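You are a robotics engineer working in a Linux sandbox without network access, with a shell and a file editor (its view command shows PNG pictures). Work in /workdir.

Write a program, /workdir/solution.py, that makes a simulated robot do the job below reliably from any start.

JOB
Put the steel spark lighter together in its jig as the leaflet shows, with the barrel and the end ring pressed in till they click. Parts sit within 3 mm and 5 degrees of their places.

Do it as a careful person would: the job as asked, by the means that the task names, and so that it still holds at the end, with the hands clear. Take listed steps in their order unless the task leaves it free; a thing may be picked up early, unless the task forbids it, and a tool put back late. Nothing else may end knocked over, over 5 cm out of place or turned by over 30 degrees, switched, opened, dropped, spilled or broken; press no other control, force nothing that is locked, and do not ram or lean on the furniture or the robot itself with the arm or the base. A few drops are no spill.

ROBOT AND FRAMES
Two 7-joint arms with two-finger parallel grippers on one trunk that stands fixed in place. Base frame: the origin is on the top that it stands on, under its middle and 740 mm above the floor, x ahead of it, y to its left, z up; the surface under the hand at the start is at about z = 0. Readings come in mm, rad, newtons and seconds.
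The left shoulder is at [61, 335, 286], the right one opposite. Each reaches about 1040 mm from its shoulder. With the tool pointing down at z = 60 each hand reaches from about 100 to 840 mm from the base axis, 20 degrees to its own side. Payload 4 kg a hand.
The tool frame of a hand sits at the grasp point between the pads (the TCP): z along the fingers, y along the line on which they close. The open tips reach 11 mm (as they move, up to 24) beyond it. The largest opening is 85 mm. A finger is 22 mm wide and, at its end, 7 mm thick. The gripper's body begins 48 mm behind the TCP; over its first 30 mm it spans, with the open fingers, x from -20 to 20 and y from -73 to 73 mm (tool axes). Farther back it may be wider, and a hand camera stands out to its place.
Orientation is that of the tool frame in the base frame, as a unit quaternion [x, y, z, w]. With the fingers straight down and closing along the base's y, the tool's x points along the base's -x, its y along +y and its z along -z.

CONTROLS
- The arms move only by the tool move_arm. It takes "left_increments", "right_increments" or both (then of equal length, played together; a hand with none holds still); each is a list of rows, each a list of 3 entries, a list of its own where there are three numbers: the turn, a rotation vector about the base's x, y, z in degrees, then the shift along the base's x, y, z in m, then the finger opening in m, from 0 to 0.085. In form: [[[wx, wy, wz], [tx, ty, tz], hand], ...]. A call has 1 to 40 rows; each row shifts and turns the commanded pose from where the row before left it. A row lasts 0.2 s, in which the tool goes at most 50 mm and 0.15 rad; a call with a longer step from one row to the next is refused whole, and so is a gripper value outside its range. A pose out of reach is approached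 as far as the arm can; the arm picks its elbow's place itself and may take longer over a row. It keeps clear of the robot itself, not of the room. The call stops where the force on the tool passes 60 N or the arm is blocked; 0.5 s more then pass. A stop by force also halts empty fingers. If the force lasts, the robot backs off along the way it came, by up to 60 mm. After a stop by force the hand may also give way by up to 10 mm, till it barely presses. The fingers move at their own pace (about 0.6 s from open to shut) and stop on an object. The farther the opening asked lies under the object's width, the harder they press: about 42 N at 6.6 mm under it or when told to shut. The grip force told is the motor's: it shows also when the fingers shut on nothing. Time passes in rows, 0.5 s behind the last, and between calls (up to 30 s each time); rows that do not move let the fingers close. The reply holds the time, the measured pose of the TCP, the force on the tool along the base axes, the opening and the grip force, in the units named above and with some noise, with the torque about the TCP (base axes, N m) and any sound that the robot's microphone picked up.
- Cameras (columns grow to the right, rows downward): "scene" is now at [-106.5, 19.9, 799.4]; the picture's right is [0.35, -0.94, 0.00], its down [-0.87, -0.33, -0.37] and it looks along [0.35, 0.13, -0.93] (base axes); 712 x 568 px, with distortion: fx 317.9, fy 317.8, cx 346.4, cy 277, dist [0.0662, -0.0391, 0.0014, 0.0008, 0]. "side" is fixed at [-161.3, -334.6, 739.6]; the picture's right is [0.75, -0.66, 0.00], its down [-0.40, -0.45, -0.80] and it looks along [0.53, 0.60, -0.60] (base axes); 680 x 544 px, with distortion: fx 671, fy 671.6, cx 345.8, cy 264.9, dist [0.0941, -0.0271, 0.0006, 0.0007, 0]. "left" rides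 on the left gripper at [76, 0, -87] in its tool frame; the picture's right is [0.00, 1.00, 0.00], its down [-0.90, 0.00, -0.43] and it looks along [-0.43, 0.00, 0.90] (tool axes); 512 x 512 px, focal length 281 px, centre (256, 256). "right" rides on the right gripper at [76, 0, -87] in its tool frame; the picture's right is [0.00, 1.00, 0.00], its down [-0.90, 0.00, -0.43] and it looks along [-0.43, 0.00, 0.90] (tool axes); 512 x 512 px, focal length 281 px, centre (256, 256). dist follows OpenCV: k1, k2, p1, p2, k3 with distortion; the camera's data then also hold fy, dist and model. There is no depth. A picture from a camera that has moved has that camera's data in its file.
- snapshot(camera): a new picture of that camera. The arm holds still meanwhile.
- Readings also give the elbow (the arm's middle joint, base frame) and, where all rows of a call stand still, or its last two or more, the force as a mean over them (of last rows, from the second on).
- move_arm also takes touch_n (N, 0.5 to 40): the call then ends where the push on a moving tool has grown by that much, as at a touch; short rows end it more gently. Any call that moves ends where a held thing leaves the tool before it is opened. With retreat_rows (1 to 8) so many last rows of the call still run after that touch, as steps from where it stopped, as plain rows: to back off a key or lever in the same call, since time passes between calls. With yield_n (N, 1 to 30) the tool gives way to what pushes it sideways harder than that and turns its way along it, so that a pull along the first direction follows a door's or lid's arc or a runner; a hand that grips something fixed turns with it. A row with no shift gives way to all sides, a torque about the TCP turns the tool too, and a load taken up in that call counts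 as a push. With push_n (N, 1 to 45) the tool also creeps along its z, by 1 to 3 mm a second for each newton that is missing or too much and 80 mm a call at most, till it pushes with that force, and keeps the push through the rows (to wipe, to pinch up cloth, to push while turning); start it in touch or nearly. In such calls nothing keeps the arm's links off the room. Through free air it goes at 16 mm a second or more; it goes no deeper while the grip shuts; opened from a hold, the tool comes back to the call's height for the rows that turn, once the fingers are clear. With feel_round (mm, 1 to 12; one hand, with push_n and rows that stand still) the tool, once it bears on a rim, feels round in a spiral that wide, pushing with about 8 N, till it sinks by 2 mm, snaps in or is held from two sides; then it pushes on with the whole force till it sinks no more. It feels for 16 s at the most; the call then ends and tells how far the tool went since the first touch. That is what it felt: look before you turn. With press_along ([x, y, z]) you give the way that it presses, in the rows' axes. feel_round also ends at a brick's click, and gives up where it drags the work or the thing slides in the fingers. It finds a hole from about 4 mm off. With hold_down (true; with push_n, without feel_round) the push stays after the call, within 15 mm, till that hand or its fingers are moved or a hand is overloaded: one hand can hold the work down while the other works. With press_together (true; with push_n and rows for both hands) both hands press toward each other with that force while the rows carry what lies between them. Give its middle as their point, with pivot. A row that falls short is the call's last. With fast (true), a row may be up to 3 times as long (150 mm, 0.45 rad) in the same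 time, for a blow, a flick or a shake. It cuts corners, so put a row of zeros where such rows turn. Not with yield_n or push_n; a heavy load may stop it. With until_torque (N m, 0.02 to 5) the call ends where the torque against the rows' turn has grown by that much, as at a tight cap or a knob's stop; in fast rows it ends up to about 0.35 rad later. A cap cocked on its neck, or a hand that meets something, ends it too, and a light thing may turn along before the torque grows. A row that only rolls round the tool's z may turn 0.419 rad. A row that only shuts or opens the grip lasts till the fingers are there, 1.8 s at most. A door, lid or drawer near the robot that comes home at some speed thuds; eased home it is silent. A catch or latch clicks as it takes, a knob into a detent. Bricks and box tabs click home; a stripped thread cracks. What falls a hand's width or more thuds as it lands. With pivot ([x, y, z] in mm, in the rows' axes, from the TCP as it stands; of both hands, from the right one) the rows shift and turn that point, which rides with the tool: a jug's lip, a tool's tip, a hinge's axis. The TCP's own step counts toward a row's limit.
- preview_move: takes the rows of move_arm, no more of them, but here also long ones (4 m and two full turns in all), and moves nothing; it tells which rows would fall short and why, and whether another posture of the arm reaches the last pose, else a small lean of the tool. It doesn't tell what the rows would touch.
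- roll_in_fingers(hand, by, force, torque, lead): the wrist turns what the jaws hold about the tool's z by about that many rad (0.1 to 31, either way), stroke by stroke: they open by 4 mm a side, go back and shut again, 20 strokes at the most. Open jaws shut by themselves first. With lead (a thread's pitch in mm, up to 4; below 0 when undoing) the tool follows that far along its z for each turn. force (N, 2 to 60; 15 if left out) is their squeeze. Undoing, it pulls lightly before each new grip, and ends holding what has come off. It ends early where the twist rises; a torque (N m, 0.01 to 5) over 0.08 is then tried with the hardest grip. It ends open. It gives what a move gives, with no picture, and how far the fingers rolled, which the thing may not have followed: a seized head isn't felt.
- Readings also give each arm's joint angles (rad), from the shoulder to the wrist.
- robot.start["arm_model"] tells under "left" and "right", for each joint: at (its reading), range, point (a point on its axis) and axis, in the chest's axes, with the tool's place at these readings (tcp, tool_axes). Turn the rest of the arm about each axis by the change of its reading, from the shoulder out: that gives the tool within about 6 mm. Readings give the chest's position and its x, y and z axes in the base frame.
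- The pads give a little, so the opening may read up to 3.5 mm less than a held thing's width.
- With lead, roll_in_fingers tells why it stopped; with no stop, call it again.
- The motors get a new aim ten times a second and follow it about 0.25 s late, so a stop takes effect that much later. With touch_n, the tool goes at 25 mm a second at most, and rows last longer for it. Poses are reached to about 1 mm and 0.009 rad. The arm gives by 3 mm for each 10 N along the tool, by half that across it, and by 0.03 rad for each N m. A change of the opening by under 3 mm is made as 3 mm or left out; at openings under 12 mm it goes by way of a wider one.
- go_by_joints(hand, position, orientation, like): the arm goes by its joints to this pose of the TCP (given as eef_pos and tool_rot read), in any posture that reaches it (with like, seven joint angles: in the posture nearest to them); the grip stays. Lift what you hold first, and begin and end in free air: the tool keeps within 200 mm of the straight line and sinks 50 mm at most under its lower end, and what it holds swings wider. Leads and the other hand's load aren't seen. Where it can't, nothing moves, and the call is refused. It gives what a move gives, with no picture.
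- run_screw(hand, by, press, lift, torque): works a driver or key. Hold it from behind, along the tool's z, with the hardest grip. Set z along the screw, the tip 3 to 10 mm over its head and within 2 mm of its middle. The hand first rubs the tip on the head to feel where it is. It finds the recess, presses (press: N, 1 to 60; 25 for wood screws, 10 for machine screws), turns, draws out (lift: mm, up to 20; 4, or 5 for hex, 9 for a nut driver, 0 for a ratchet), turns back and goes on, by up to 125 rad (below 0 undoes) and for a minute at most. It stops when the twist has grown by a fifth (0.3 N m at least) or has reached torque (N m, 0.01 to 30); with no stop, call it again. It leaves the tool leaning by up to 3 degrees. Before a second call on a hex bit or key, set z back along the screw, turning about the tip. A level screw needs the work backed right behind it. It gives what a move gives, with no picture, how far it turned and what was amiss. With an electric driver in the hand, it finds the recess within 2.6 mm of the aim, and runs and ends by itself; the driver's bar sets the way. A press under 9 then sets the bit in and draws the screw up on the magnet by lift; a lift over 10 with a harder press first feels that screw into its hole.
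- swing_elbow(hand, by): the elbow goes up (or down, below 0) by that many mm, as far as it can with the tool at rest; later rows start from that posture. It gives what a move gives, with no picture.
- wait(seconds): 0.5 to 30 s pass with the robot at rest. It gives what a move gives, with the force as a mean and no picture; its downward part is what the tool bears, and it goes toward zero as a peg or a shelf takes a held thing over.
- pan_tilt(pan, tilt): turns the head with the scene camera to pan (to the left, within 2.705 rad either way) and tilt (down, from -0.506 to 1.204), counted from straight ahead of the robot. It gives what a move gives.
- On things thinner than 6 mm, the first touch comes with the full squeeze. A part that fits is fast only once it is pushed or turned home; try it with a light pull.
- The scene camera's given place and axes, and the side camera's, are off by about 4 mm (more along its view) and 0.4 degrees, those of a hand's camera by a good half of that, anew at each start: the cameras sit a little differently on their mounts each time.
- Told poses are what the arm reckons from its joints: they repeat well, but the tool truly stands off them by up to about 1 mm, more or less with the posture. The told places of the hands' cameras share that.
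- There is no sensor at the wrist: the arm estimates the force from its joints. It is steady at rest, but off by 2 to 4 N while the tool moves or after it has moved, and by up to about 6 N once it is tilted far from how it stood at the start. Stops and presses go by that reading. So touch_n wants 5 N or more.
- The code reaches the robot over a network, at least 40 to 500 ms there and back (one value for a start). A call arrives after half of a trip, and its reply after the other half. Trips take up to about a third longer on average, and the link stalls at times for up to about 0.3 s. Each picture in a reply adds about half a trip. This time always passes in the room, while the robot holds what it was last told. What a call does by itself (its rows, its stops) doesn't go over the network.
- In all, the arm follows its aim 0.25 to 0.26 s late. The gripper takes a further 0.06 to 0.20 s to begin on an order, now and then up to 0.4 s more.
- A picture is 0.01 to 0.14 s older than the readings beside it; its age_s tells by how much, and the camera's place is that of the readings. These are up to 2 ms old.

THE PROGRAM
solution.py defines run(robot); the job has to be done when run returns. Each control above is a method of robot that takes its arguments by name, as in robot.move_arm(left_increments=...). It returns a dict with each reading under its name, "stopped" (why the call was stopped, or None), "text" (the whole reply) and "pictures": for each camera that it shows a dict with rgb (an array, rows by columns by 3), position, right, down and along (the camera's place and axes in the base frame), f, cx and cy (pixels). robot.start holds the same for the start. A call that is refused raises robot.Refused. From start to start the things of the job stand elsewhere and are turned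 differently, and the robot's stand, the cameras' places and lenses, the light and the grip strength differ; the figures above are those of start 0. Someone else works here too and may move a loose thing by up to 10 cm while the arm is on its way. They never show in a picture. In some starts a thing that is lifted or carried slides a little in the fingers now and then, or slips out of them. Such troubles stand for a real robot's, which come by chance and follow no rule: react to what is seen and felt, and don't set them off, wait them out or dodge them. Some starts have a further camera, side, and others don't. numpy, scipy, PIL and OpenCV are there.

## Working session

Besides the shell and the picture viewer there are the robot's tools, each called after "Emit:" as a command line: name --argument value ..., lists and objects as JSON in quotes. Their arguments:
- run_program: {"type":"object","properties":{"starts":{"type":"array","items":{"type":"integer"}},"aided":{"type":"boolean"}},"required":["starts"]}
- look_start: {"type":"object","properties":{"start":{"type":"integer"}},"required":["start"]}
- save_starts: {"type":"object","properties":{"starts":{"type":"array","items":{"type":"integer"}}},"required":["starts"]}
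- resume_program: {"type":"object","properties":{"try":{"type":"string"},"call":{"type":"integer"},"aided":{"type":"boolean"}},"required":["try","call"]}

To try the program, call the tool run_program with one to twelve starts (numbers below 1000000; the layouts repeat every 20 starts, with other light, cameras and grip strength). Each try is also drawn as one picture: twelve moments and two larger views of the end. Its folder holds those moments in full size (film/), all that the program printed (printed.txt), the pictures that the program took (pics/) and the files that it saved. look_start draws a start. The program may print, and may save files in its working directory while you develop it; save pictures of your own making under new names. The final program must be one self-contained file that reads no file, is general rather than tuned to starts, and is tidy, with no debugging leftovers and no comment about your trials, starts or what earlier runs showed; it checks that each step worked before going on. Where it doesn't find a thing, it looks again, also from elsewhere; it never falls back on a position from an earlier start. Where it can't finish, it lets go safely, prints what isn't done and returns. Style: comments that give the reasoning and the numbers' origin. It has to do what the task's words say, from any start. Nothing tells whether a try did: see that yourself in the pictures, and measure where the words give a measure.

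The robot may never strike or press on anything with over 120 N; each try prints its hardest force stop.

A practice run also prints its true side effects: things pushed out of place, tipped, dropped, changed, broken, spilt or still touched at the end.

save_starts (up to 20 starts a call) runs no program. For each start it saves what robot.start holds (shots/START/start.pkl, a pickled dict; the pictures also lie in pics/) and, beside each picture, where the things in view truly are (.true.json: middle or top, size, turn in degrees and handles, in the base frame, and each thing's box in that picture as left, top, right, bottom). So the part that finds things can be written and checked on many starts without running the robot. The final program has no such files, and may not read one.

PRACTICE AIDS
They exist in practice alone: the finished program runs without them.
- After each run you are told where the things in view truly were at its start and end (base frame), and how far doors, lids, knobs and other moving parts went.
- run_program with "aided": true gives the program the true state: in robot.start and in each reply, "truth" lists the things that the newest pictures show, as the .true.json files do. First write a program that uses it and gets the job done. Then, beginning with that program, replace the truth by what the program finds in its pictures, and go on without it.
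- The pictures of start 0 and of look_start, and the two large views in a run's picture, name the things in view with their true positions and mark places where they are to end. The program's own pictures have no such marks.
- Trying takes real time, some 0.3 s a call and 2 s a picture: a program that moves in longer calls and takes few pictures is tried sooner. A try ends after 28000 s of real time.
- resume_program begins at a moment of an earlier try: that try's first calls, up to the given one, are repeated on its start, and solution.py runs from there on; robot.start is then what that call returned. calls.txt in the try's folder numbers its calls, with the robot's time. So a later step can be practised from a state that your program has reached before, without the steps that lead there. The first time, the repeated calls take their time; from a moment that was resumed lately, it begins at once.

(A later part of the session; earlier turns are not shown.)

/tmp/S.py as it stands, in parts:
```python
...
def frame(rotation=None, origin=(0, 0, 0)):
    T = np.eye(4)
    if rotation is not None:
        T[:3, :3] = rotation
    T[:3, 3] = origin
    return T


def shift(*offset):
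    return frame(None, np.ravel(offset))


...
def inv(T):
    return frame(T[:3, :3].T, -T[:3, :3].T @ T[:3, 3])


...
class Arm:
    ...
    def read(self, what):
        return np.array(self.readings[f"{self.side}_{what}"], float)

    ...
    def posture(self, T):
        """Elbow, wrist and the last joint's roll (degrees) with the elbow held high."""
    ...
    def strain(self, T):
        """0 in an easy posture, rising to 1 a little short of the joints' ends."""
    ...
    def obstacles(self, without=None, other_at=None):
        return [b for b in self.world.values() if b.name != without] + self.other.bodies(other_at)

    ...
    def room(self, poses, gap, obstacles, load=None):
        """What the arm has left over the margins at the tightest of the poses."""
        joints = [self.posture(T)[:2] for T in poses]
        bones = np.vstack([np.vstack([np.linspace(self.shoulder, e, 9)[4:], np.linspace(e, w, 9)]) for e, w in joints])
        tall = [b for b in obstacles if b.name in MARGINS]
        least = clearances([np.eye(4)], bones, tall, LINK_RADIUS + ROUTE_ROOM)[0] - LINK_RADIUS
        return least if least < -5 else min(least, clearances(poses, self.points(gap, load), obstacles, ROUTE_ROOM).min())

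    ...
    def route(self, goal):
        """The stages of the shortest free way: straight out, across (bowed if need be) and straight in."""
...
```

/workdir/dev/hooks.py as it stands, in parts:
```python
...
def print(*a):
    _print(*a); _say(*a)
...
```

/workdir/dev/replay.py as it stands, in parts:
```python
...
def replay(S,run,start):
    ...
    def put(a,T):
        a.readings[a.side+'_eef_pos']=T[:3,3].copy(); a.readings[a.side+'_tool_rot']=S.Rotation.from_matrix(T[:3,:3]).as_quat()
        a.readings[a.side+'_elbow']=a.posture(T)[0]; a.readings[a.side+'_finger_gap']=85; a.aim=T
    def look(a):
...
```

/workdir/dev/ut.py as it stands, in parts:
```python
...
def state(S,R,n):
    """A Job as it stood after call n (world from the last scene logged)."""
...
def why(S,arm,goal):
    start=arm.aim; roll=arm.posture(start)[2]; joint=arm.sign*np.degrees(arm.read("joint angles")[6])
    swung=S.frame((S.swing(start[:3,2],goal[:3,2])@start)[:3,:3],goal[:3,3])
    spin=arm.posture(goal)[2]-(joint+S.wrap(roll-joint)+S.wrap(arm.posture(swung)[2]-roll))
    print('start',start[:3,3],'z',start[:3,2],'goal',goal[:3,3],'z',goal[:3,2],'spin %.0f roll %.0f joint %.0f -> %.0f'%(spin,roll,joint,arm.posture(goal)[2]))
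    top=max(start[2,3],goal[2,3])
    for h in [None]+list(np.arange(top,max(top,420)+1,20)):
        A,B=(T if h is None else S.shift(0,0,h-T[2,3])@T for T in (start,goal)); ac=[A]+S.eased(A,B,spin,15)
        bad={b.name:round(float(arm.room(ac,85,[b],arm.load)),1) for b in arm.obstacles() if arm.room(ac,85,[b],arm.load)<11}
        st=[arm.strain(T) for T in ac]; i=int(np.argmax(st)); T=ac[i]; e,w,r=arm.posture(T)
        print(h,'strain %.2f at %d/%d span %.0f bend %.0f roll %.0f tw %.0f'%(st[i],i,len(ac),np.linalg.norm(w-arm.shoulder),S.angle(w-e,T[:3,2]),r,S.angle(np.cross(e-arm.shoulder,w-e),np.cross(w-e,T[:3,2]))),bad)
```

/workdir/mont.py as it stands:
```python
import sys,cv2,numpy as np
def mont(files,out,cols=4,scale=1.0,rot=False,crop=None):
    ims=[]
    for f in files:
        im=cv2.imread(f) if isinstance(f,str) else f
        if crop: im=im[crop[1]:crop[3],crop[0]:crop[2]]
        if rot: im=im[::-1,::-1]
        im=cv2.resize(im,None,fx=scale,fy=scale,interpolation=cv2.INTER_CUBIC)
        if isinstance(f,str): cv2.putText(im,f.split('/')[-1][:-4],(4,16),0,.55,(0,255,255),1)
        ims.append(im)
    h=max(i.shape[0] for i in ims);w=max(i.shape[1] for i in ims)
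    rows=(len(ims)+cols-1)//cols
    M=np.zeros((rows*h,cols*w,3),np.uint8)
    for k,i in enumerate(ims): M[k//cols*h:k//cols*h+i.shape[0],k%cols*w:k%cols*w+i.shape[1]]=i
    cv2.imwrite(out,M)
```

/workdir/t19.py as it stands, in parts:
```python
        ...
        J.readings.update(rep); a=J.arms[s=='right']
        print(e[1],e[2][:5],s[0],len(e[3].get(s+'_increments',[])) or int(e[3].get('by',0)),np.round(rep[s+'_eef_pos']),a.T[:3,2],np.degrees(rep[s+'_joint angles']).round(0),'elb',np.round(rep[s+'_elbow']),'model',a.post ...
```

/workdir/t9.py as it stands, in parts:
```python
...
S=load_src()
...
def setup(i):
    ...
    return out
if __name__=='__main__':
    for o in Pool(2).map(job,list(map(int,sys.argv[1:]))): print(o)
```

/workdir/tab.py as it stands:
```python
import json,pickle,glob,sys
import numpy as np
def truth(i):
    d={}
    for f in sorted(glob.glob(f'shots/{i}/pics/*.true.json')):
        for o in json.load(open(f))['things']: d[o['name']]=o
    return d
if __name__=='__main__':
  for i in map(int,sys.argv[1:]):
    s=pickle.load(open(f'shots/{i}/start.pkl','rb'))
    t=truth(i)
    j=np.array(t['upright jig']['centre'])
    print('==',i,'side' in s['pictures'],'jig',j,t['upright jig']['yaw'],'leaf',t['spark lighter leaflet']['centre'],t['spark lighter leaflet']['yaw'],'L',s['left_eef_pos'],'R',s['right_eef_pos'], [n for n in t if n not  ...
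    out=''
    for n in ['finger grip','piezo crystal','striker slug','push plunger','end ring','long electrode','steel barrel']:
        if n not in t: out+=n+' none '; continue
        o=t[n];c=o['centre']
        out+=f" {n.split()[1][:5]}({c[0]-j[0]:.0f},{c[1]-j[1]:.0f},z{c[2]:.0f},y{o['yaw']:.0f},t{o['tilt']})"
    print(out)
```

View /workdir/a.png

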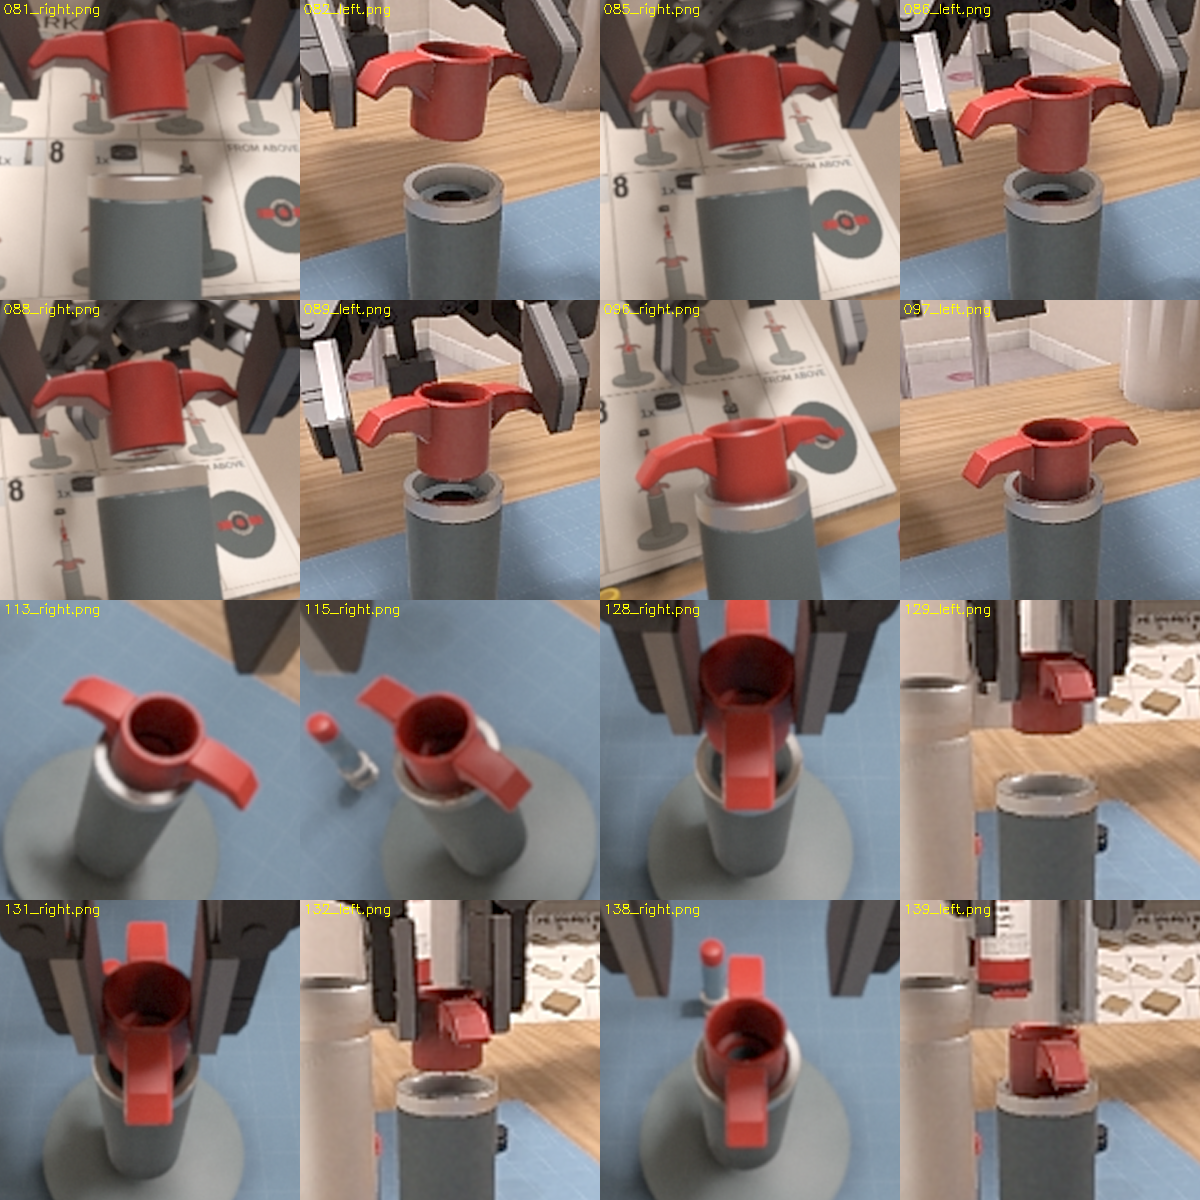

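```bash
cd /workdir; cat src/*.py > solution.py; python -m py_compile solution.py; cp solution.py dev/sol_v051.py
```

```text
(no output)
```

Emit:
run_program --starts '[323,321]'

```text
start 323: the program ran to its end; ended at 990 s after 403 calls; force stops 0; side effects: none; picture: runs/051_start323/film.png
truly, at the start (base frame, mm): finger grip middle [494.0, 193.0, 12.0], turned -90.0 degrees; long electrode middle [418.0, 178.0, 54.0], turned -90.0 degrees; piezo crystal middle [290.0, 9.0, 20.0], turned -53.0 degrees; striker slug middle [343.0, -188.0, 18.0], turned 151.0 degrees; push plunger middle [439.0, -173.0, 37.0], turned -172.0 degrees; steel barrel middle [417.0, 118.0, 82.0], turned -90.0 degrees; end ring middle [367.0, 118.0, 17.0], turned 92.0 degrees; spark lighter leaflet middle [603.0, 50.0, 133.0], turned -90.0 degrees; upright jig middle [365.0, 20.0, 57.0], turned -90.0 degrees; spark lighter board middle [355.0, 20.0, 28.0], turned -90.0 degrees
truly, at the end (base frame, mm): finger grip middle [365.0, 20.0, 109.0], turned 89.0 degrees; long electrode middle [366.0, 20.0, 72.0], turned -72.0 degrees; piezo crystal middle [365.0, 21.0, 124.0], turned -52.0 degrees; striker slug middle [365.0, 21.0, 140.0], turned 152.0 degrees; push plunger middle [366.0, 20.0, 173.0], turned -142.0 degrees; steel barrel middle [365.0, 20.0, 96.0], turned -76.0 degrees; end ring middle [365.0, 20.0, 165.0], turned 125.0 degrees
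Setback with the grip: the grip slipped out of the fingers.
Setback with the grip: the grip slipped out of the fingers.
The lighter is put together, and the barrel and the ring have clicked.

start 321: the program ran to its end; ended at 772 s after 340 calls; force stops 0; side effects: none; picture: runs/051_start321/film.png
truly, at the start (base frame, mm): finger grip middle [208.0, 187.0, 12.0], turned 90.0 degrees; long electrode middle [418.0, 178.0, 54.0], turned -90.0 degrees; piezo crystal middle [486.0, 68.0, 9.0], turned -84.0 degrees; striker slug middle [374.0, -244.0, 18.0], turned 158.0 degrees; push plunger middle [380.0, -54.0, 37.0], turned 80.0 degrees; steel barrel middle [417.0, 118.0, 82.0], turned -90.0 degrees; end ring middle [290.0, -167.0, 17.0], turned 58.0 degrees; upright jig middle [365.0, 20.0, 57.0], turned -90.0 degrees; spark lighter leaflet middle [617.0, 28.0, 133.0], turned -89.0 degrees; spark lighter board middle [355.0, 20.0, 28.0], turned -90.0 degrees
truly, at the end (base frame, mm): finger grip middle [365.0, 20.0, 109.0], turned -90.0 degrees; long electrode middle [365.0, 20.0, 72.0], turned -79.0 degrees; piezo crystal middle [365.0, 20.0, 124.0], turned 146.0 degrees; striker slug middle [365.0, 19.0, 140.0], turned -150.0 degrees; push plunger middle [366.0, 19.0, 173.0], turned 127.0 degrees; steel barrel middle [365.0, 20.0, 96.0], turned -74.0 degrees; end ring middle [365.0, 20.0, 165.0], turned 57.0 degrees
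Setback with the slug: the slug is no longer where it was.
The lighter is put together, and the barrel and the ring have clicked.
```

Emit:
run_program --starts '[343,304]'

```text
start 343: the program ran to its end; ended at 829 s after 347 calls; force stops 0; side effects: none; picture: runs/052_start343/film.png
truly, at the start (base frame, mm): finger grip middle [494.0, 193.0, 12.0], turned -90.0 degrees; long electrode middle [418.0, 178.0, 54.0], turned -90.0 degrees; piezo crystal middle [290.0, 9.0, 20.0], turned -53.0 degrees; striker slug middle [343.0, -188.0, 18.0], turned 151.0 degrees; push plunger middle [439.0, -173.0, 37.0], turned -172.0 degrees; steel barrel middle [417.0, 118.0, 82.0], turned -90.0 degrees; end ring middle [367.0, 118.0, 17.0], turned 92.0 degrees; upright jig middle [365.0, 20.0, 57.0], turned -90.0 degrees; spark lighter leaflet middle [603.0, 50.0, 133.0], turned -90.0 degrees; spark lighter board middle [355.0, 20.0, 28.0], turned -90.0 degrees
truly, at the end (base frame, mm): finger grip middle [365.0, 20.0, 109.0], turned 90.0 degrees; long electrode middle [366.0, 20.0, 72.0], turned -78.0 degrees; piezo crystal middle [365.0, 21.0, 124.0], turned -41.0 degrees; striker slug middle [365.0, 21.0, 140.0], turned 157.0 degrees; push plunger middle [365.0, 20.0, 173.0], turned -126.0 degrees; steel barrel middle [365.0, 20.0, 96.0], turned -77.0 degrees; end ring middle [365.0, 20.0, 165.0], turned 122.0 degrees
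The lighter is put together, and the barrel and the ring have clicked.

start 304: the program ran to its end; ended at 725 s after 335 calls; force stops 0; side effects: none; picture: runs/052_start304/film.png
truly, at the start (base frame, mm): finger grip middle [376.0, 187.0, 23.0], turned -42.0 degrees; long electrode middle [368.0, 128.0, 54.0], turned -90.0 degrees; piezo crystal middle [229.0, 20.0, 20.0], turned -58.0 degrees; striker slug middle [441.0, -114.0, 7.0], turned 52.0 degrees; push plunger middle [381.0, -274.0, 37.0], turned 60.0 degrees; steel barrel middle [367.0, 68.0, 82.0], turned -90.0 degrees; end ring middle [259.0, -288.0, 17.0], turned -146.0 degrees; spark lighter leaflet middle [567.0, -14.0, 133.0], turned -90.0 degrees; upright jig middle [315.0, -30.0, 57.0], turned -90.0 degrees; spark lighter board middle [305.0, -30.0, 28.0], turned -90.0 degrees
truly, at the end (base frame, mm): finger grip middle [315.0, -30.0, 109.0], turned -89.0 degrees; long electrode middle [315.0, -31.0, 72.0], turned -106.0 degrees; piezo crystal middle [315.0, -30.0, 124.0], turned -85.0 degrees; striker slug middle [315.0, -30.0, 140.0], turned 178.0 degrees; push plunger middle [315.0, -31.0, 173.0], turned 105.0 degrees; steel barrel middle [315.0, -30.0, 96.0], turned -59.0 degrees; end ring middle [315.0, -30.0, 165.0], turned -133.0 degrees
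The lighter is put together, and the barrel and the ring have clicked.
```

```bash
cd /workdir; sed -n 52,150p runs/051_start323/calls.txt | awk '{printf "%s:%s:%s ", $1,$2,substr($4,1,5)}'; echo; ls runs/051_start323/pics/*.png | sed 's/.*\///' | head -48 | tr '\n' ' '; python - <<'EOF'
import glob,cv2
from mont import mont
fs=sorted(glob.glob('runs/051_start323/pics/*.png'))[14:34]
ims=[]
for f in fs:
    im=cv2.resize(cv2.imread(f)[::-1,::-1].copy(),(300,300),interpolation=cv2.INTER_AREA); cv2.putText(im,f.split('/')[-1],(3,13),0,.45,(0,255,255),1); ims.append(im)
mont(ims,'a.png',5)
EOF
```

```text
52:128.9:move_ 53:132.5:move_ 54:134.4:swing 55:134.7:snaps 56:138.1:move_ 57:139.7:swing 58:140.0:snaps 59:147.8:move_ 60:148.1:snaps 61:150.2:move_ 62:153.3:move_ 63:155.4:move_ 64:157.6:move_ 65:189.4:move_ 66:193.0:move_ 67:194.6:move_ 68:195.6:move_ 69:200.8:move_ 70:204.3:move_ 71:207.7:move_ 72:211.3:move_ 73:211.7:snaps 74:216.1:move_ 75:216.4:snaps 76:221.6:move_ 77:225.6:move_ 78:225.9:snaps 79:228.6:move_ 80:228.9:snaps 81:245.7:move_ 82:246.0:snaps 83:248.0:move_ 84:250.8:move_ 85:252.6:move_ 86:254.8:move_ 87:282.0:move_ 88:284.4:move_ 89:287.8:move_ 90:289.4:move_ 91:292.0:move_ 92:294.9:move_ 93:295.2:snaps 94:297.9:move_ 95:298.2:snaps 96:306.3:move_ 97:306.6:snaps 98:308.6:move_ 99:311.4:move_ 100:313.2:move_ 101:315.4:move_ 102:339.5:move_ 103:341.9:move_ 104:345.3:move_ 105:347.0:move_ 106:349.6:move_ 107:352.4:move_ 108:352.7:snaps 109:355.3:move_ 110:355.6:snaps 111:359.9:move_ 112:361.5:swing 113:364.5:move_ 114:367.1:swing 115:367.4:snaps 116:369.6:move_ 117:372.6:move_ 118:374.4:move_ 119:376.6:move_ 120:388.7:move_ 121:390.3:move_ 122:391.4:move_ 123:395.4:move_ 124:398.6:move_ 125:401.9:move_ 126:405.6:move_ 127:405.8:snaps 128:410.3:move_ 129:410.6:snaps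 130:415.4:move_ 131:418.0:move_ 132:420.4:move_ 133:420.8:snaps 134:423.7:move_ 135:424.0:snaps 136:428.4:move_ 137:431.2:move_ 138:431.5:snaps 139:433.7:move_ 140:436.3:move_ 141:438.1:move_ 142:440.3:move_ 143:444.7:move_ 144:447.9:move_ 145:451.0:move_ 146:452.8:swing 147:455.6:move_ 148:455.9:snaps 149:456.3:snaps 150:459.9:move_ 
000_left.png 000_right.png 000_scene.png 000_side.png 017_left.png 019_right.png 029_left.png 033_left.png 037_left.png 044_right.png 050_right.png 055_right.png 063_left.png 065_right.png 074_right.png 078_right.png 081_right.png 097_left.png 100_right.png 104_right.png 106_right.png 109_right.png 121_right.png 124_right.png 126_right.png 139_right.png 141_right.png 147_right.png 160_left.png 163_right.png 167_right.png 169_right.png 172_right.png 183_right.png 184_left.png 187_right.png 188_left.png 194_right.png 195_left.png 202_left.png 204_left.png 206_left.png 215_left.png 216_right.png 219_left.png 220_right.png 228_left.png 229_right.png 
```

View /workdir/a.png

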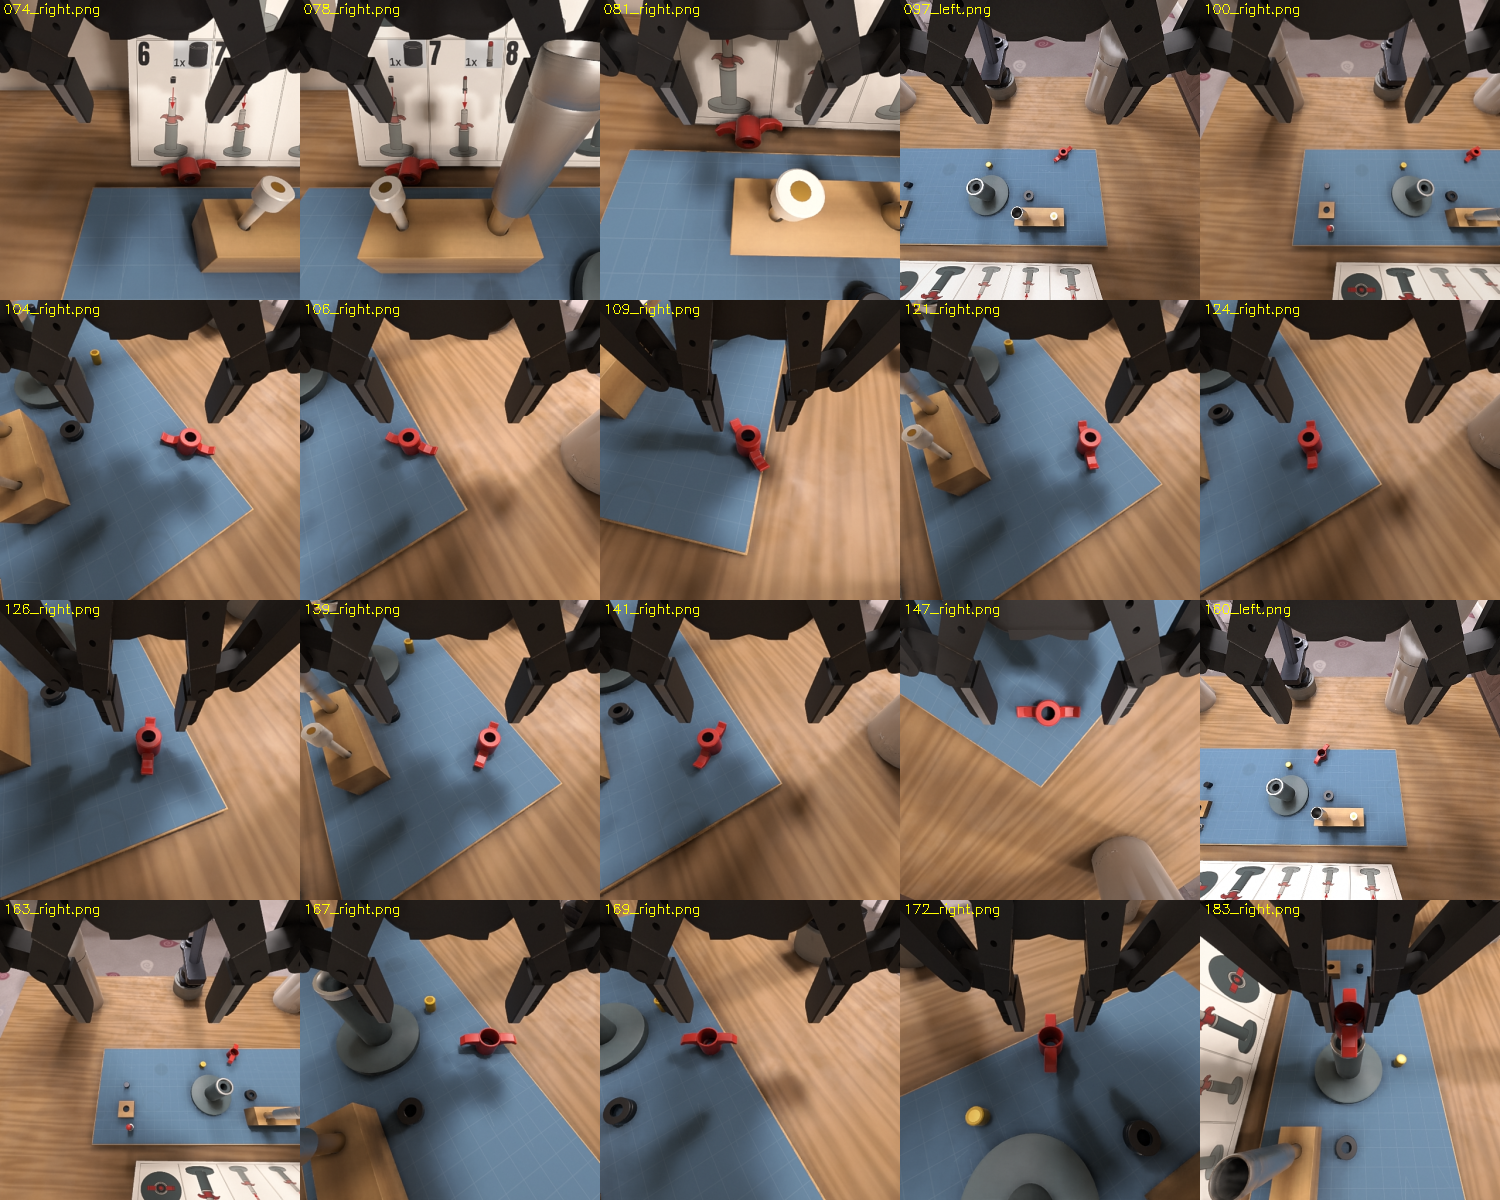

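Emit:
run_program --starts '[305,306]'

```text
start 305: the program ran to its end; ended at 668 s after 322 calls; force stops 0; side effects: none; picture: runs/053_start305/film.png
truly, at the start (base frame, mm): finger grip middle [239.0, 2.0, 23.0], turned -89.0 degrees; long electrode middle [368.0, 178.0, 54.0], turned -90.0 degrees; piezo crystal middle [212.0, -56.0, 20.0], turned -30.0 degrees; striker slug middle [436.0, -208.0, 7.0], turned 137.0 degrees; push plunger middle [302.0, -152.0, 37.0], turned 121.0 degrees; steel barrel middle [367.0, 118.0, 82.0], turned -90.0 degrees; end ring middle [212.0, 64.0, 17.0], turned -114.0 degrees; spark lighter leaflet middle [544.0, 38.0, 133.0], turned -90.0 degrees; upright jig middle [315.0, 20.0, 57.0], turned -90.0 degrees; spark lighter board middle [305.0, 20.0, 28.0], turned -90.0 degrees
truly, at the end (base frame, mm): finger grip middle [315.0, 20.0, 109.0], turned -90.0 degrees; long electrode middle [315.0, 20.0, 72.0], turned -123.0 degrees; piezo crystal middle [314.0, 20.0, 124.0], turned -22.0 degrees; striker slug middle [315.0, 20.0, 140.0], turned -99.0 degrees; push plunger middle [315.0, 20.0, 173.0], turned 165.0 degrees; steel barrel middle [315.0, 20.0, 96.0], turned -75.0 degrees; end ring middle [315.0, 20.0, 165.0], turned -129.0 degrees
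The lighter is put together, and the barrel and the ring have clicked.

start 306: the program ran to its end; ended at 404 s after 173 calls; force stops 0; side effects: none; picture: runs/053_start306/film.png
truly, at the start (base frame, mm): finger grip middle [144.0, 125.0, 23.0], turned -83.0 degrees; long electrode middle [318.0, 78.0, 54.0], turned -90.0 degrees; piezo crystal middle [143.0, -203.0, 20.0], turned 161.0 degrees; striker slug middle [322.0, -355.0, 18.0], turned -177.0 degrees; push plunger middle [262.0, -375.0, 26.0], turned -146.0 degrees; steel barrel middle [317.0, 18.0, 82.0], turned -90.0 degrees; end ring middle [163.0, -92.0, 17.0], turned -14.0 degrees; spark lighter leaflet middle [517.0, -150.0, 133.0], turned -90.0 degrees; upright jig middle [265.0, -80.0, 57.0], turned -90.0 degrees; spark lighter board middle [255.0, -80.0, 28.0], turned -90.0 degrees
truly, at the end (base frame, mm): finger grip middle [265.0, -81.0, 109.0], turned -89.0 degrees; long electrode middle [265.0, -81.0, 72.0], turned -124.0 degrees; piezo crystal middle [200.0, -199.0, 20.0], turned 153.0 degrees; striker slug middle [322.0, -355.0, 18.0], turned -177.0 degrees; push plunger middle [262.0, -375.0, 26.0], turned -146.0 degrees; steel barrel middle [265.0, -81.0, 96.0], turned -60.0 degrees; end ring middle [163.0, -92.0, 17.0], turned -14.0 degrees; upright jig middle [265.0, -80.0, 57.0], turned -90.0 degrees; spark lighter board middle [255.0, -80.0, 28.0], turned -90.0 degrees; spark lighter leaflet middle [517.0, -150.0, 133.0], turned -90.0 degrees
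Setback with the crystal: the crystal is no longer where it was.
Setback with the crystal: the left hand has no free way.
Setback with the crystal: the left hand has no free way.
Setback with the crystal: the left hand has no free way.
Setback with the crystal: the left hand has no free way.
Setback with the crystal: the left hand has no free way.
Setback with the crystal: the left hand has no free way.
Setback with the crystal: the left hand has no free way.
Not done: the crystal couldn't be put in its place. Not in the jig: crystal, slug, plunger, ring.
While clearing away: the left hand has no free way.
```

Emit:
run_program --starts '[307,308]'

```text
start 307: the program ran to its end; ended at 712 s after 362 calls; force stops 0; side effects: none; picture: runs/054_start307/film.png
truly, at the start (base frame, mm): finger grip middle [251.0, 335.0, 23.0], turned -35.0 degrees; long electrode middle [318.0, 278.0, 54.0], turned -90.0 degrees; piezo crystal middle [161.0, 47.0, 20.0], turned -103.0 degrees; striker slug middle [357.0, 9.0, 18.0], turned -102.0 degrees; push plunger middle [402.0, 116.0, 15.0], turned 85.0 degrees; steel barrel middle [317.0, 218.0, 82.0], turned -90.0 degrees; end ring middle [339.0, 158.0, 17.0], turned 9.0 degrees; spark lighter leaflet middle [516.0, 82.0, 133.0], turned -89.0 degrees; upright jig middle [265.0, 120.0, 57.0], turned -90.0 degrees; spark lighter board middle [255.0, 120.0, 28.0], turned -90.0 degrees
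truly, at the end (base frame, mm): finger grip middle [265.0, 120.0, 109.0], turned -89.0 degrees; long electrode middle [265.0, 120.0, 72.0], turned 18.0 degrees; piezo crystal middle [265.0, 120.0, 124.0], turned -74.0 degrees; striker slug middle [265.0, 120.0, 140.0], turned -86.0 degrees; push plunger middle [265.0, 121.0, 173.0], turned -163.0 degrees; steel barrel middle [265.0, 120.0, 96.0], turned -28.0 degrees; end ring middle [265.0, 120.0, 165.0], turned -6.0 degrees
Setback with the crystal: the crystal is no longer where it was.
The lighter is put together, and the barrel and the ring have clicked.

start 308: the program ran to its end; ended at 667 s after 316 calls; force stops 0; side effects: none; picture: runs/054_start308/film.png
truly, at the start (base frame, mm): finger grip middle [222.0, 243.0, 12.0], turned 136.0 degrees; long electrode middle [417.0, 278.0, 54.0], turned -90.0 degrees; piezo crystal middle [377.0, 207.0, 20.0], turned 7.0 degrees; striker slug middle [344.0, -79.0, 18.0], turned -7.0 degrees; push plunger middle [416.0, -118.0, 37.0], turned -46.0 degrees; steel barrel middle [417.0, 218.0, 82.0], turned -90.0 degrees; end ring middle [312.0, -31.0, 17.0], turned -107.0 degrees; spark lighter leaflet middle [603.0, 58.0, 133.0], turned -93.0 degrees; upright jig middle [365.0, 120.0, 57.0], turned -90.0 degrees; spark lighter board middle [355.0, 120.0, 28.0], turned -90.0 degrees
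truly, at the end (base frame, mm): finger grip middle [365.0, 119.0, 109.0], turned 89.0 degrees; long electrode middle [365.0, 119.0, 72.0], turned -105.0 degrees; piezo crystal middle [365.0, 119.0, 124.0], turned 31.0 degrees; striker slug middle [365.0, 119.0, 140.0], turned -19.0 degrees; push plunger middle [365.0, 118.0, 173.0], turned -16.0 degrees; steel barrel middle [365.0, 119.0, 96.0], turned -92.0 degrees; end ring middle [365.0, 119.0, 165.0], turned -106.0 degrees
The lighter is put together, and the barrel and the ring have clicked.
```

```bash
cd /workdir; tail -28 runs/053_start306/calls.txt | awk '{printf "%s:%s:%s ", $1,$2,substr($4,1,7)}'; echo; ls runs/053_start306/pics/*.png | tail -5; cat $(ls runs/053_start306/pics/*.json | tail -1)
```

```text
146:353.8:move_ar 147:354.2:snapsho 148:358.9:move_ar 149:364.8:move_ar 150:365.2:snapsho 151:368.1:move_ar 152:368.5:snapsho 153:376.6:move_ar 154:377.0:snapsho 155:382.5:move_ar 156:383.6:move_ar 157:385.3:move_ar 158:386.4:move_ar 159:387.5:move_ar 160:388.6:move_ar 161:389.8:move_ar 162:390.9:move_ar 163:392.0:move_ar 164:393.1:move_ar 165:394.2:move_ar 166:395.3:move_ar 167:396.4:move_ar 168:397.6:move_ar 169:398.7:move_ar 170:399.8:move_ar 171:400.9:move_ar 172:402.0:move_ar 173:403.5:move_ar 
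runs/053_start306/pics/172_left.png
runs/053_start306/pics/181_right.png
runs/053_start306/pics/185_left.png
runs/053_start306/pics/187_left.png
runs/053_start306/pics/189_left.png
{"position": [217.3, -183.8, 158.6], "right": [0.2567, -0.9665, -0.0003], "down": [-0.8704, -0.2313, 0.4345], "along": [-0.42, -0.1113, -0.9007], "f": 281.4, "cx": 256.0, "cy": 256.0, "age_s": 0.039}
```

View /workdir/runs/053_start306/film.png

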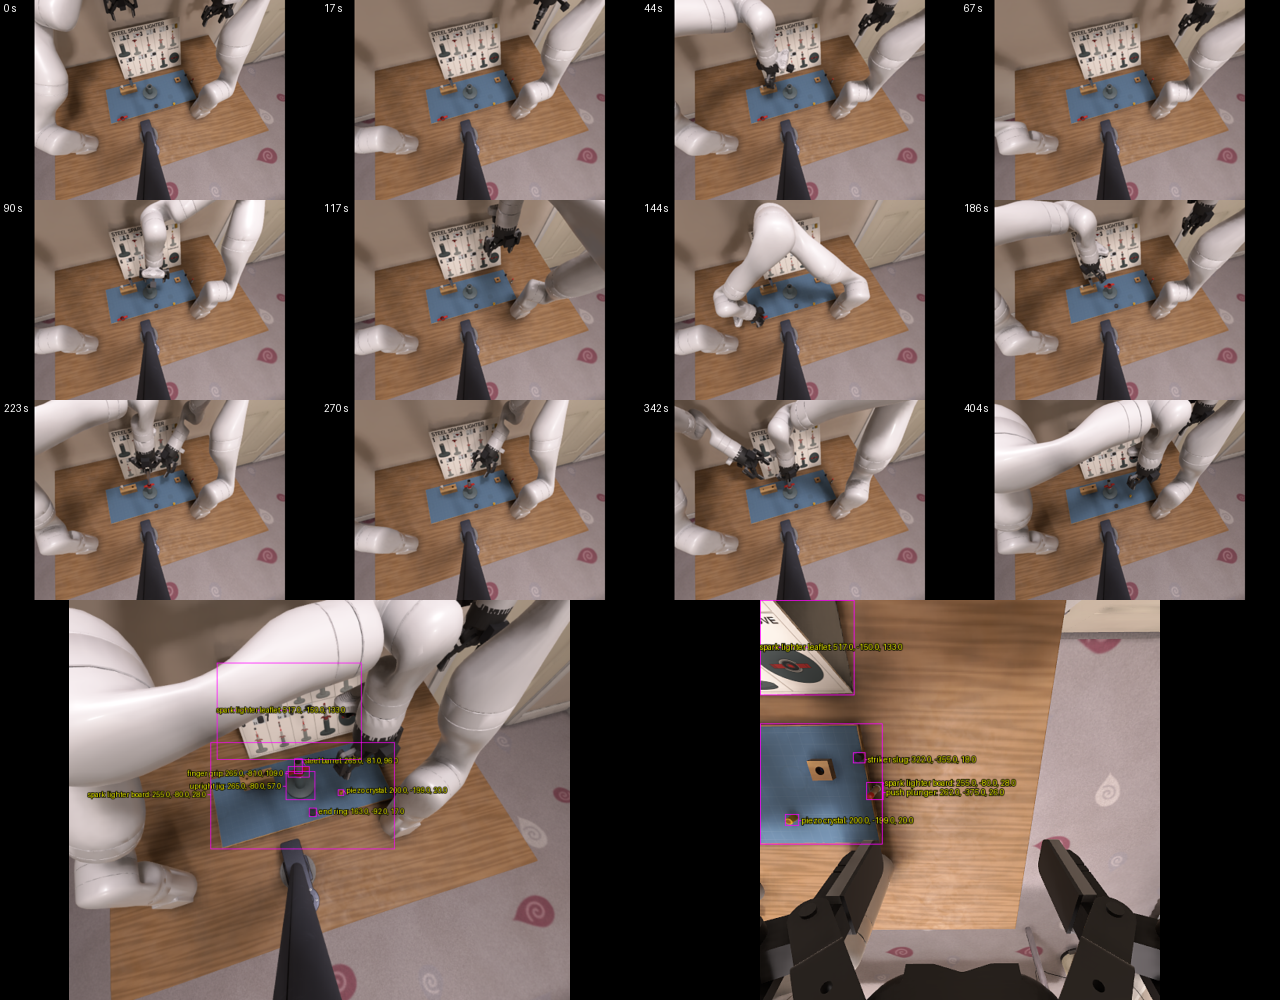

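```bash
cd /workdir; cat > t49.py <<'EOF'
from t9 import *
def hand(f):
    p=json.load(open(f)); C=S.frame(np.column_stack([p[k] for k in('right','down','along')]),p['position'])
    M=S.frame(S.Rotation.from_matrix(np.column_stack([(0,1,0),(-.9026,0,-.4305),(-.4305,0,.9026)])).as_matrix(),S.LENS)
    T=C@S.inv(M); return S.frame(S.Rotation.from_matrix(T[:3,:3]).as_matrix(),T[:3,3])
def put(a,T,gap=85):
    a.readings[a.side+'_eef_pos']=T[:3,3].copy(); a.readings[a.side+'_tool_rot']=S.Rotation.from_matrix(T[:3,:3]).as_quat()
    a.readings[a.side+'_elbow']=a.posture(T)[0]; a.readings[a.side+'_finger_gap']=gap; a.aim=T; a.opening=gap
    j=list(a.readings[a.side+'_joint angles']); j[6]=a.sign*np.radians(a.posture(T)[2]); a.readings[a.side+'_joint angles']=j
if __name__=='__main__':
    J=setup(6); L,Rr=J.arms; put(Rr,Rr.home); T=hand('runs/053_start306/pics/189_left.json'); print(T)
    for z in range(0,231,20):
        P=S.shift(0,0,z)@T; put(L,P,30); ob=L.obstacles(); d=[(round(float(L.room([P],30,[o])),1),o.name) for o in ob]
        try: L.route(L.home); r='way'
        except S.NoWay: r='NOWAY'
        print(z,'strain %.2f'%L.strain(P),sorted(d)[:2],r)
EOF
OMP_NUM_THREADS=1 python t49.py
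```

```text
[[   0.97    0.26   -0.    143.47]
 [   0.26   -0.97   -0.   -203.38]
 [  -0.     -0.     -1.     71.94]
 [   0.      0.      0.      1.  ]]
0 strain 0.00 [(11.4, 'robot'), (12.0, 'barrel')] way
20 strain 0.00 [(11.4, 'robot'), (12.0, 'barrel')] way
40 strain 0.00 [(11.4, 'robot'), (12.0, 'barrel')] way
60 strain 0.00 [(11.4, 'robot'), (12.0, 'barrel')] way
80 strain 0.00 [(11.4, 'robot'), (12.0, 'barrel')] way
100 strain 0.00 [(11.4, 'robot'), (12.0, 'barrel')] way
120 strain 0.00 [(11.4, 'robot'), (12.0, 'barrel')] way
140 strain 0.00 [(11.4, 'robot'), (12.0, 'barrel')] way
160 strain 0.00 [(11.4, 'robot'), (12.0, 'barrel')] way
180 strain 0.00 [(11.4, 'robot'), (12.0, 'barrel')] way
200 strain 0.00 [(12.0, 'barrel'), (12.0, 'board')] way
220 strain 0.00 [(12.0, 'barrel'), (12.0, 'board')] way
```

```bash
cd /workdir; cat > solution.py <<'EOF'
import pickle
def run(robot):
    r={k:v for k,v in robot.start.items() if k not in('pictures',)}
    pickle.dump(r,open('state.pkl','wb'))
    for k,v in r.items():
        if k.startswith(('left','right','text','stopped')): print(k,v)
EOF
```

```text
(no output)
```

Emit:
resume_program --try "053_start306" --call 157

```text
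start 306: the program ran to its end; ended at 386 s after 0 calls; force stops 0; side effects: none; picture: runs/055_start306/film.png
truly, at the start (base frame, mm): finger grip middle [144.0, 125.0, 23.0], turned -83.0 degrees; long electrode middle [318.0, 78.0, 54.0], turned -90.0 degrees; piezo crystal middle [143.0, -203.0, 20.0], turned 161.0 degrees; striker slug middle [322.0, -355.0, 18.0], turned -177.0 degrees; push plunger middle [262.0, -375.0, 26.0], turned -146.0 degrees; steel barrel middle [317.0, 18.0, 82.0], turned -90.0 degrees; end ring middle [163.0, -92.0, 17.0], turned -14.0 degrees; spark lighter leaflet middle [517.0, -150.0, 133.0], turned -90.0 degrees; upright jig middle [265.0, -80.0, 57.0], turned -90.0 degrees; spark lighter board middle [255.0, -80.0, 28.0], turned -90.0 degrees
truly, at the end (base frame, mm): finger grip middle [265.0, -81.0, 109.0], turned -89.0 degrees; long electrode middle [265.0, -81.0, 72.0], turned -124.0 degrees; piezo crystal middle [200.0, -199.0, 20.0], turned 153.0 degrees; striker slug middle [322.0, -355.0, 18.0], turned -177.0 degrees; push plunger middle [262.0, -375.0, 26.0], turned -146.0 degrees; steel barrel middle [265.0, -81.0, 96.0], turned -60.0 degrees; end ring middle [163.0, -92.0, 17.0], turned -14.0 degrees; upright jig middle [265.0, -80.0, 57.0], turned -90.0 degrees; spark lighter board middle [255.0, -80.0, 28.0], turned -90.0 degrees; spark lighter leaflet middle [517.0, -150.0, 133.0], turned -90.0 degrees
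stopped None
text clock: 385.3
left_eef_pos: [142.8, -203.2, 292.0]
left_tool_rot: [0.992, 0.13, -0.003, 0.0]
left_force: [-0.2, 0.4, -0.7]
left_mean force: [-0.2, 0.44, -0.72]
left_wrist_torque: [-0.08, -0.02, -0.13]
left_finger_gap: 85.3
left_finger_force: 0.0
left_joint angles: [1.497, 0.571, 0.162, 1.127, -0.093, 1.45, -1.607]
left_elbow: [81.9, 103.1, 639.9]
right_eef_pos: [339.7, -529.9, 309.9]
right_tool_rot: [1.0, -0.002, 0.001, -0.001]
right_force: [-1.8, 0.6, 0.8]
right_mean force: [-1.8, 0.55, 0.88]
right_wrist_torque: [-0.15, -0.25, 0.08]
right_finger_gap: 85.3
right_finger_force: 0.1
right_joint angles: [0.442, 0.171, 1.255, 1.775, -0.169, 1.318, 0.848]
right_elbow: [133.9, -305.9, 699.0]
left joints allow a turn about the tool's z of: [5.236, -1.745]
chest position: [-0.0, 0.1, 285.9]
chest axes: [[1.0, 0.0, 0.0], [0.0, 1.0, 0.0], [0.0, 0.0, 1.0]]
head pan, tilt: [-0.295, 1.168]
left_eef_pos [142.8, -203.2, 292.0]
left_tool_rot [0.992, 0.13, -0.003, 0.0]
left_force [-0.2, 0.4, -0.7]
left_mean force [-0.2, 0.44, -0.72]
left_wrist_torque [-0.08, -0.02, -0.13]
left_finger_gap 85.3
left_finger_force 0.0
left_joint angles [1.497, 0.571, 0.162, 1.127, -0.093, 1.45, -1.607]
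left_elbow [81.9, 103.1, 639.9]
right_eef_pos [339.7, -529.9, 309.9]
right_tool_rot [1.0, -0.002, 0.001, -0.001]
right_force [-1.8, 0.6, 0.8]
right_mean force [-1.8, 0.55, 0.88]
right_wrist_torque [-0.15, -0.25, 0.08]
right_finger_gap 85.3
right_finger_force 0.1
right_joint angles [0.442, 0.171, 1.255, 1.775, -0.169, 1.318, 0.848]
right_elbow [133.9, -305.9, 699.0]
left joints allow a turn about the tool's z of [5.236, -1.745]
```

```bash
cd /workdir; cp dev/sol_v051.py solution.py; ls runs | tail -2
```

```text
054_start308
055_start306
```

```bash
cd /workdir; cat > t50.py <<'EOF'
from t49 import *
J=setup(6); L,Rr=J.arms; J.readings.update(pickle.load(open('runs/055_start306/state.pkl','rb'))); L.aim=L.T; Rr.aim=Rr.T
print('model elbow',Rr.posture(Rr.T)[0],'real',Rr.read('elbow'))
for gap in (30,85):
  for z in (-220,-150,-100,-50,0,20,45):
    P=S.shift(0,0,z)@L.T; d=[(round(float(L.room([P],gap,[o])),1),o.name) for o in L.obstacles()]; print(gap,z,sorted(d)[:2])
try: L.route(L.home); print('way')
except S.NoWay: print('NOWAY')
EOF
OMP_NUM_THREADS=1 python t50.py
```

```text
model elbow [  93.72 -354.23  704.95] real [ 133.9 -305.9  699. ]
30 -220 [(11.5, 'robot'), (12.0, 'barrel')]
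30 -150 [(11.5, 'robot'), (12.0, 'barrel')]
30 -100 [(7.5, 'link'), (11.5, 'robot')]
30 -50 [(1.9, 'link'), (11.5, 'robot')]
30 0 [(-3.3, 'link'), (12.0, 'barrel')]
30 20 [(-5.3, 'link'), (7.5, 'link')]
30 45 [(-7.5, 'link'), (-7.0, 'link')]
85 -220 [(11.5, 'robot'), (12.0, 'barrel')]
85 -150 [(11.5, 'robot'), (12.0, 'barrel')]
85 -100 [(7.5, 'link'), (11.5, 'robot')]
85 -50 [(1.9, 'link'), (11.5, 'robot')]
85 0 [(-3.3, 'link'), (12.0, 'barrel')]
85 20 [(-5.3, 'link'), (7.5, 'link')]
85 45 [(-7.5, 'link'), (-7.0, 'link')]
NOWAY
```

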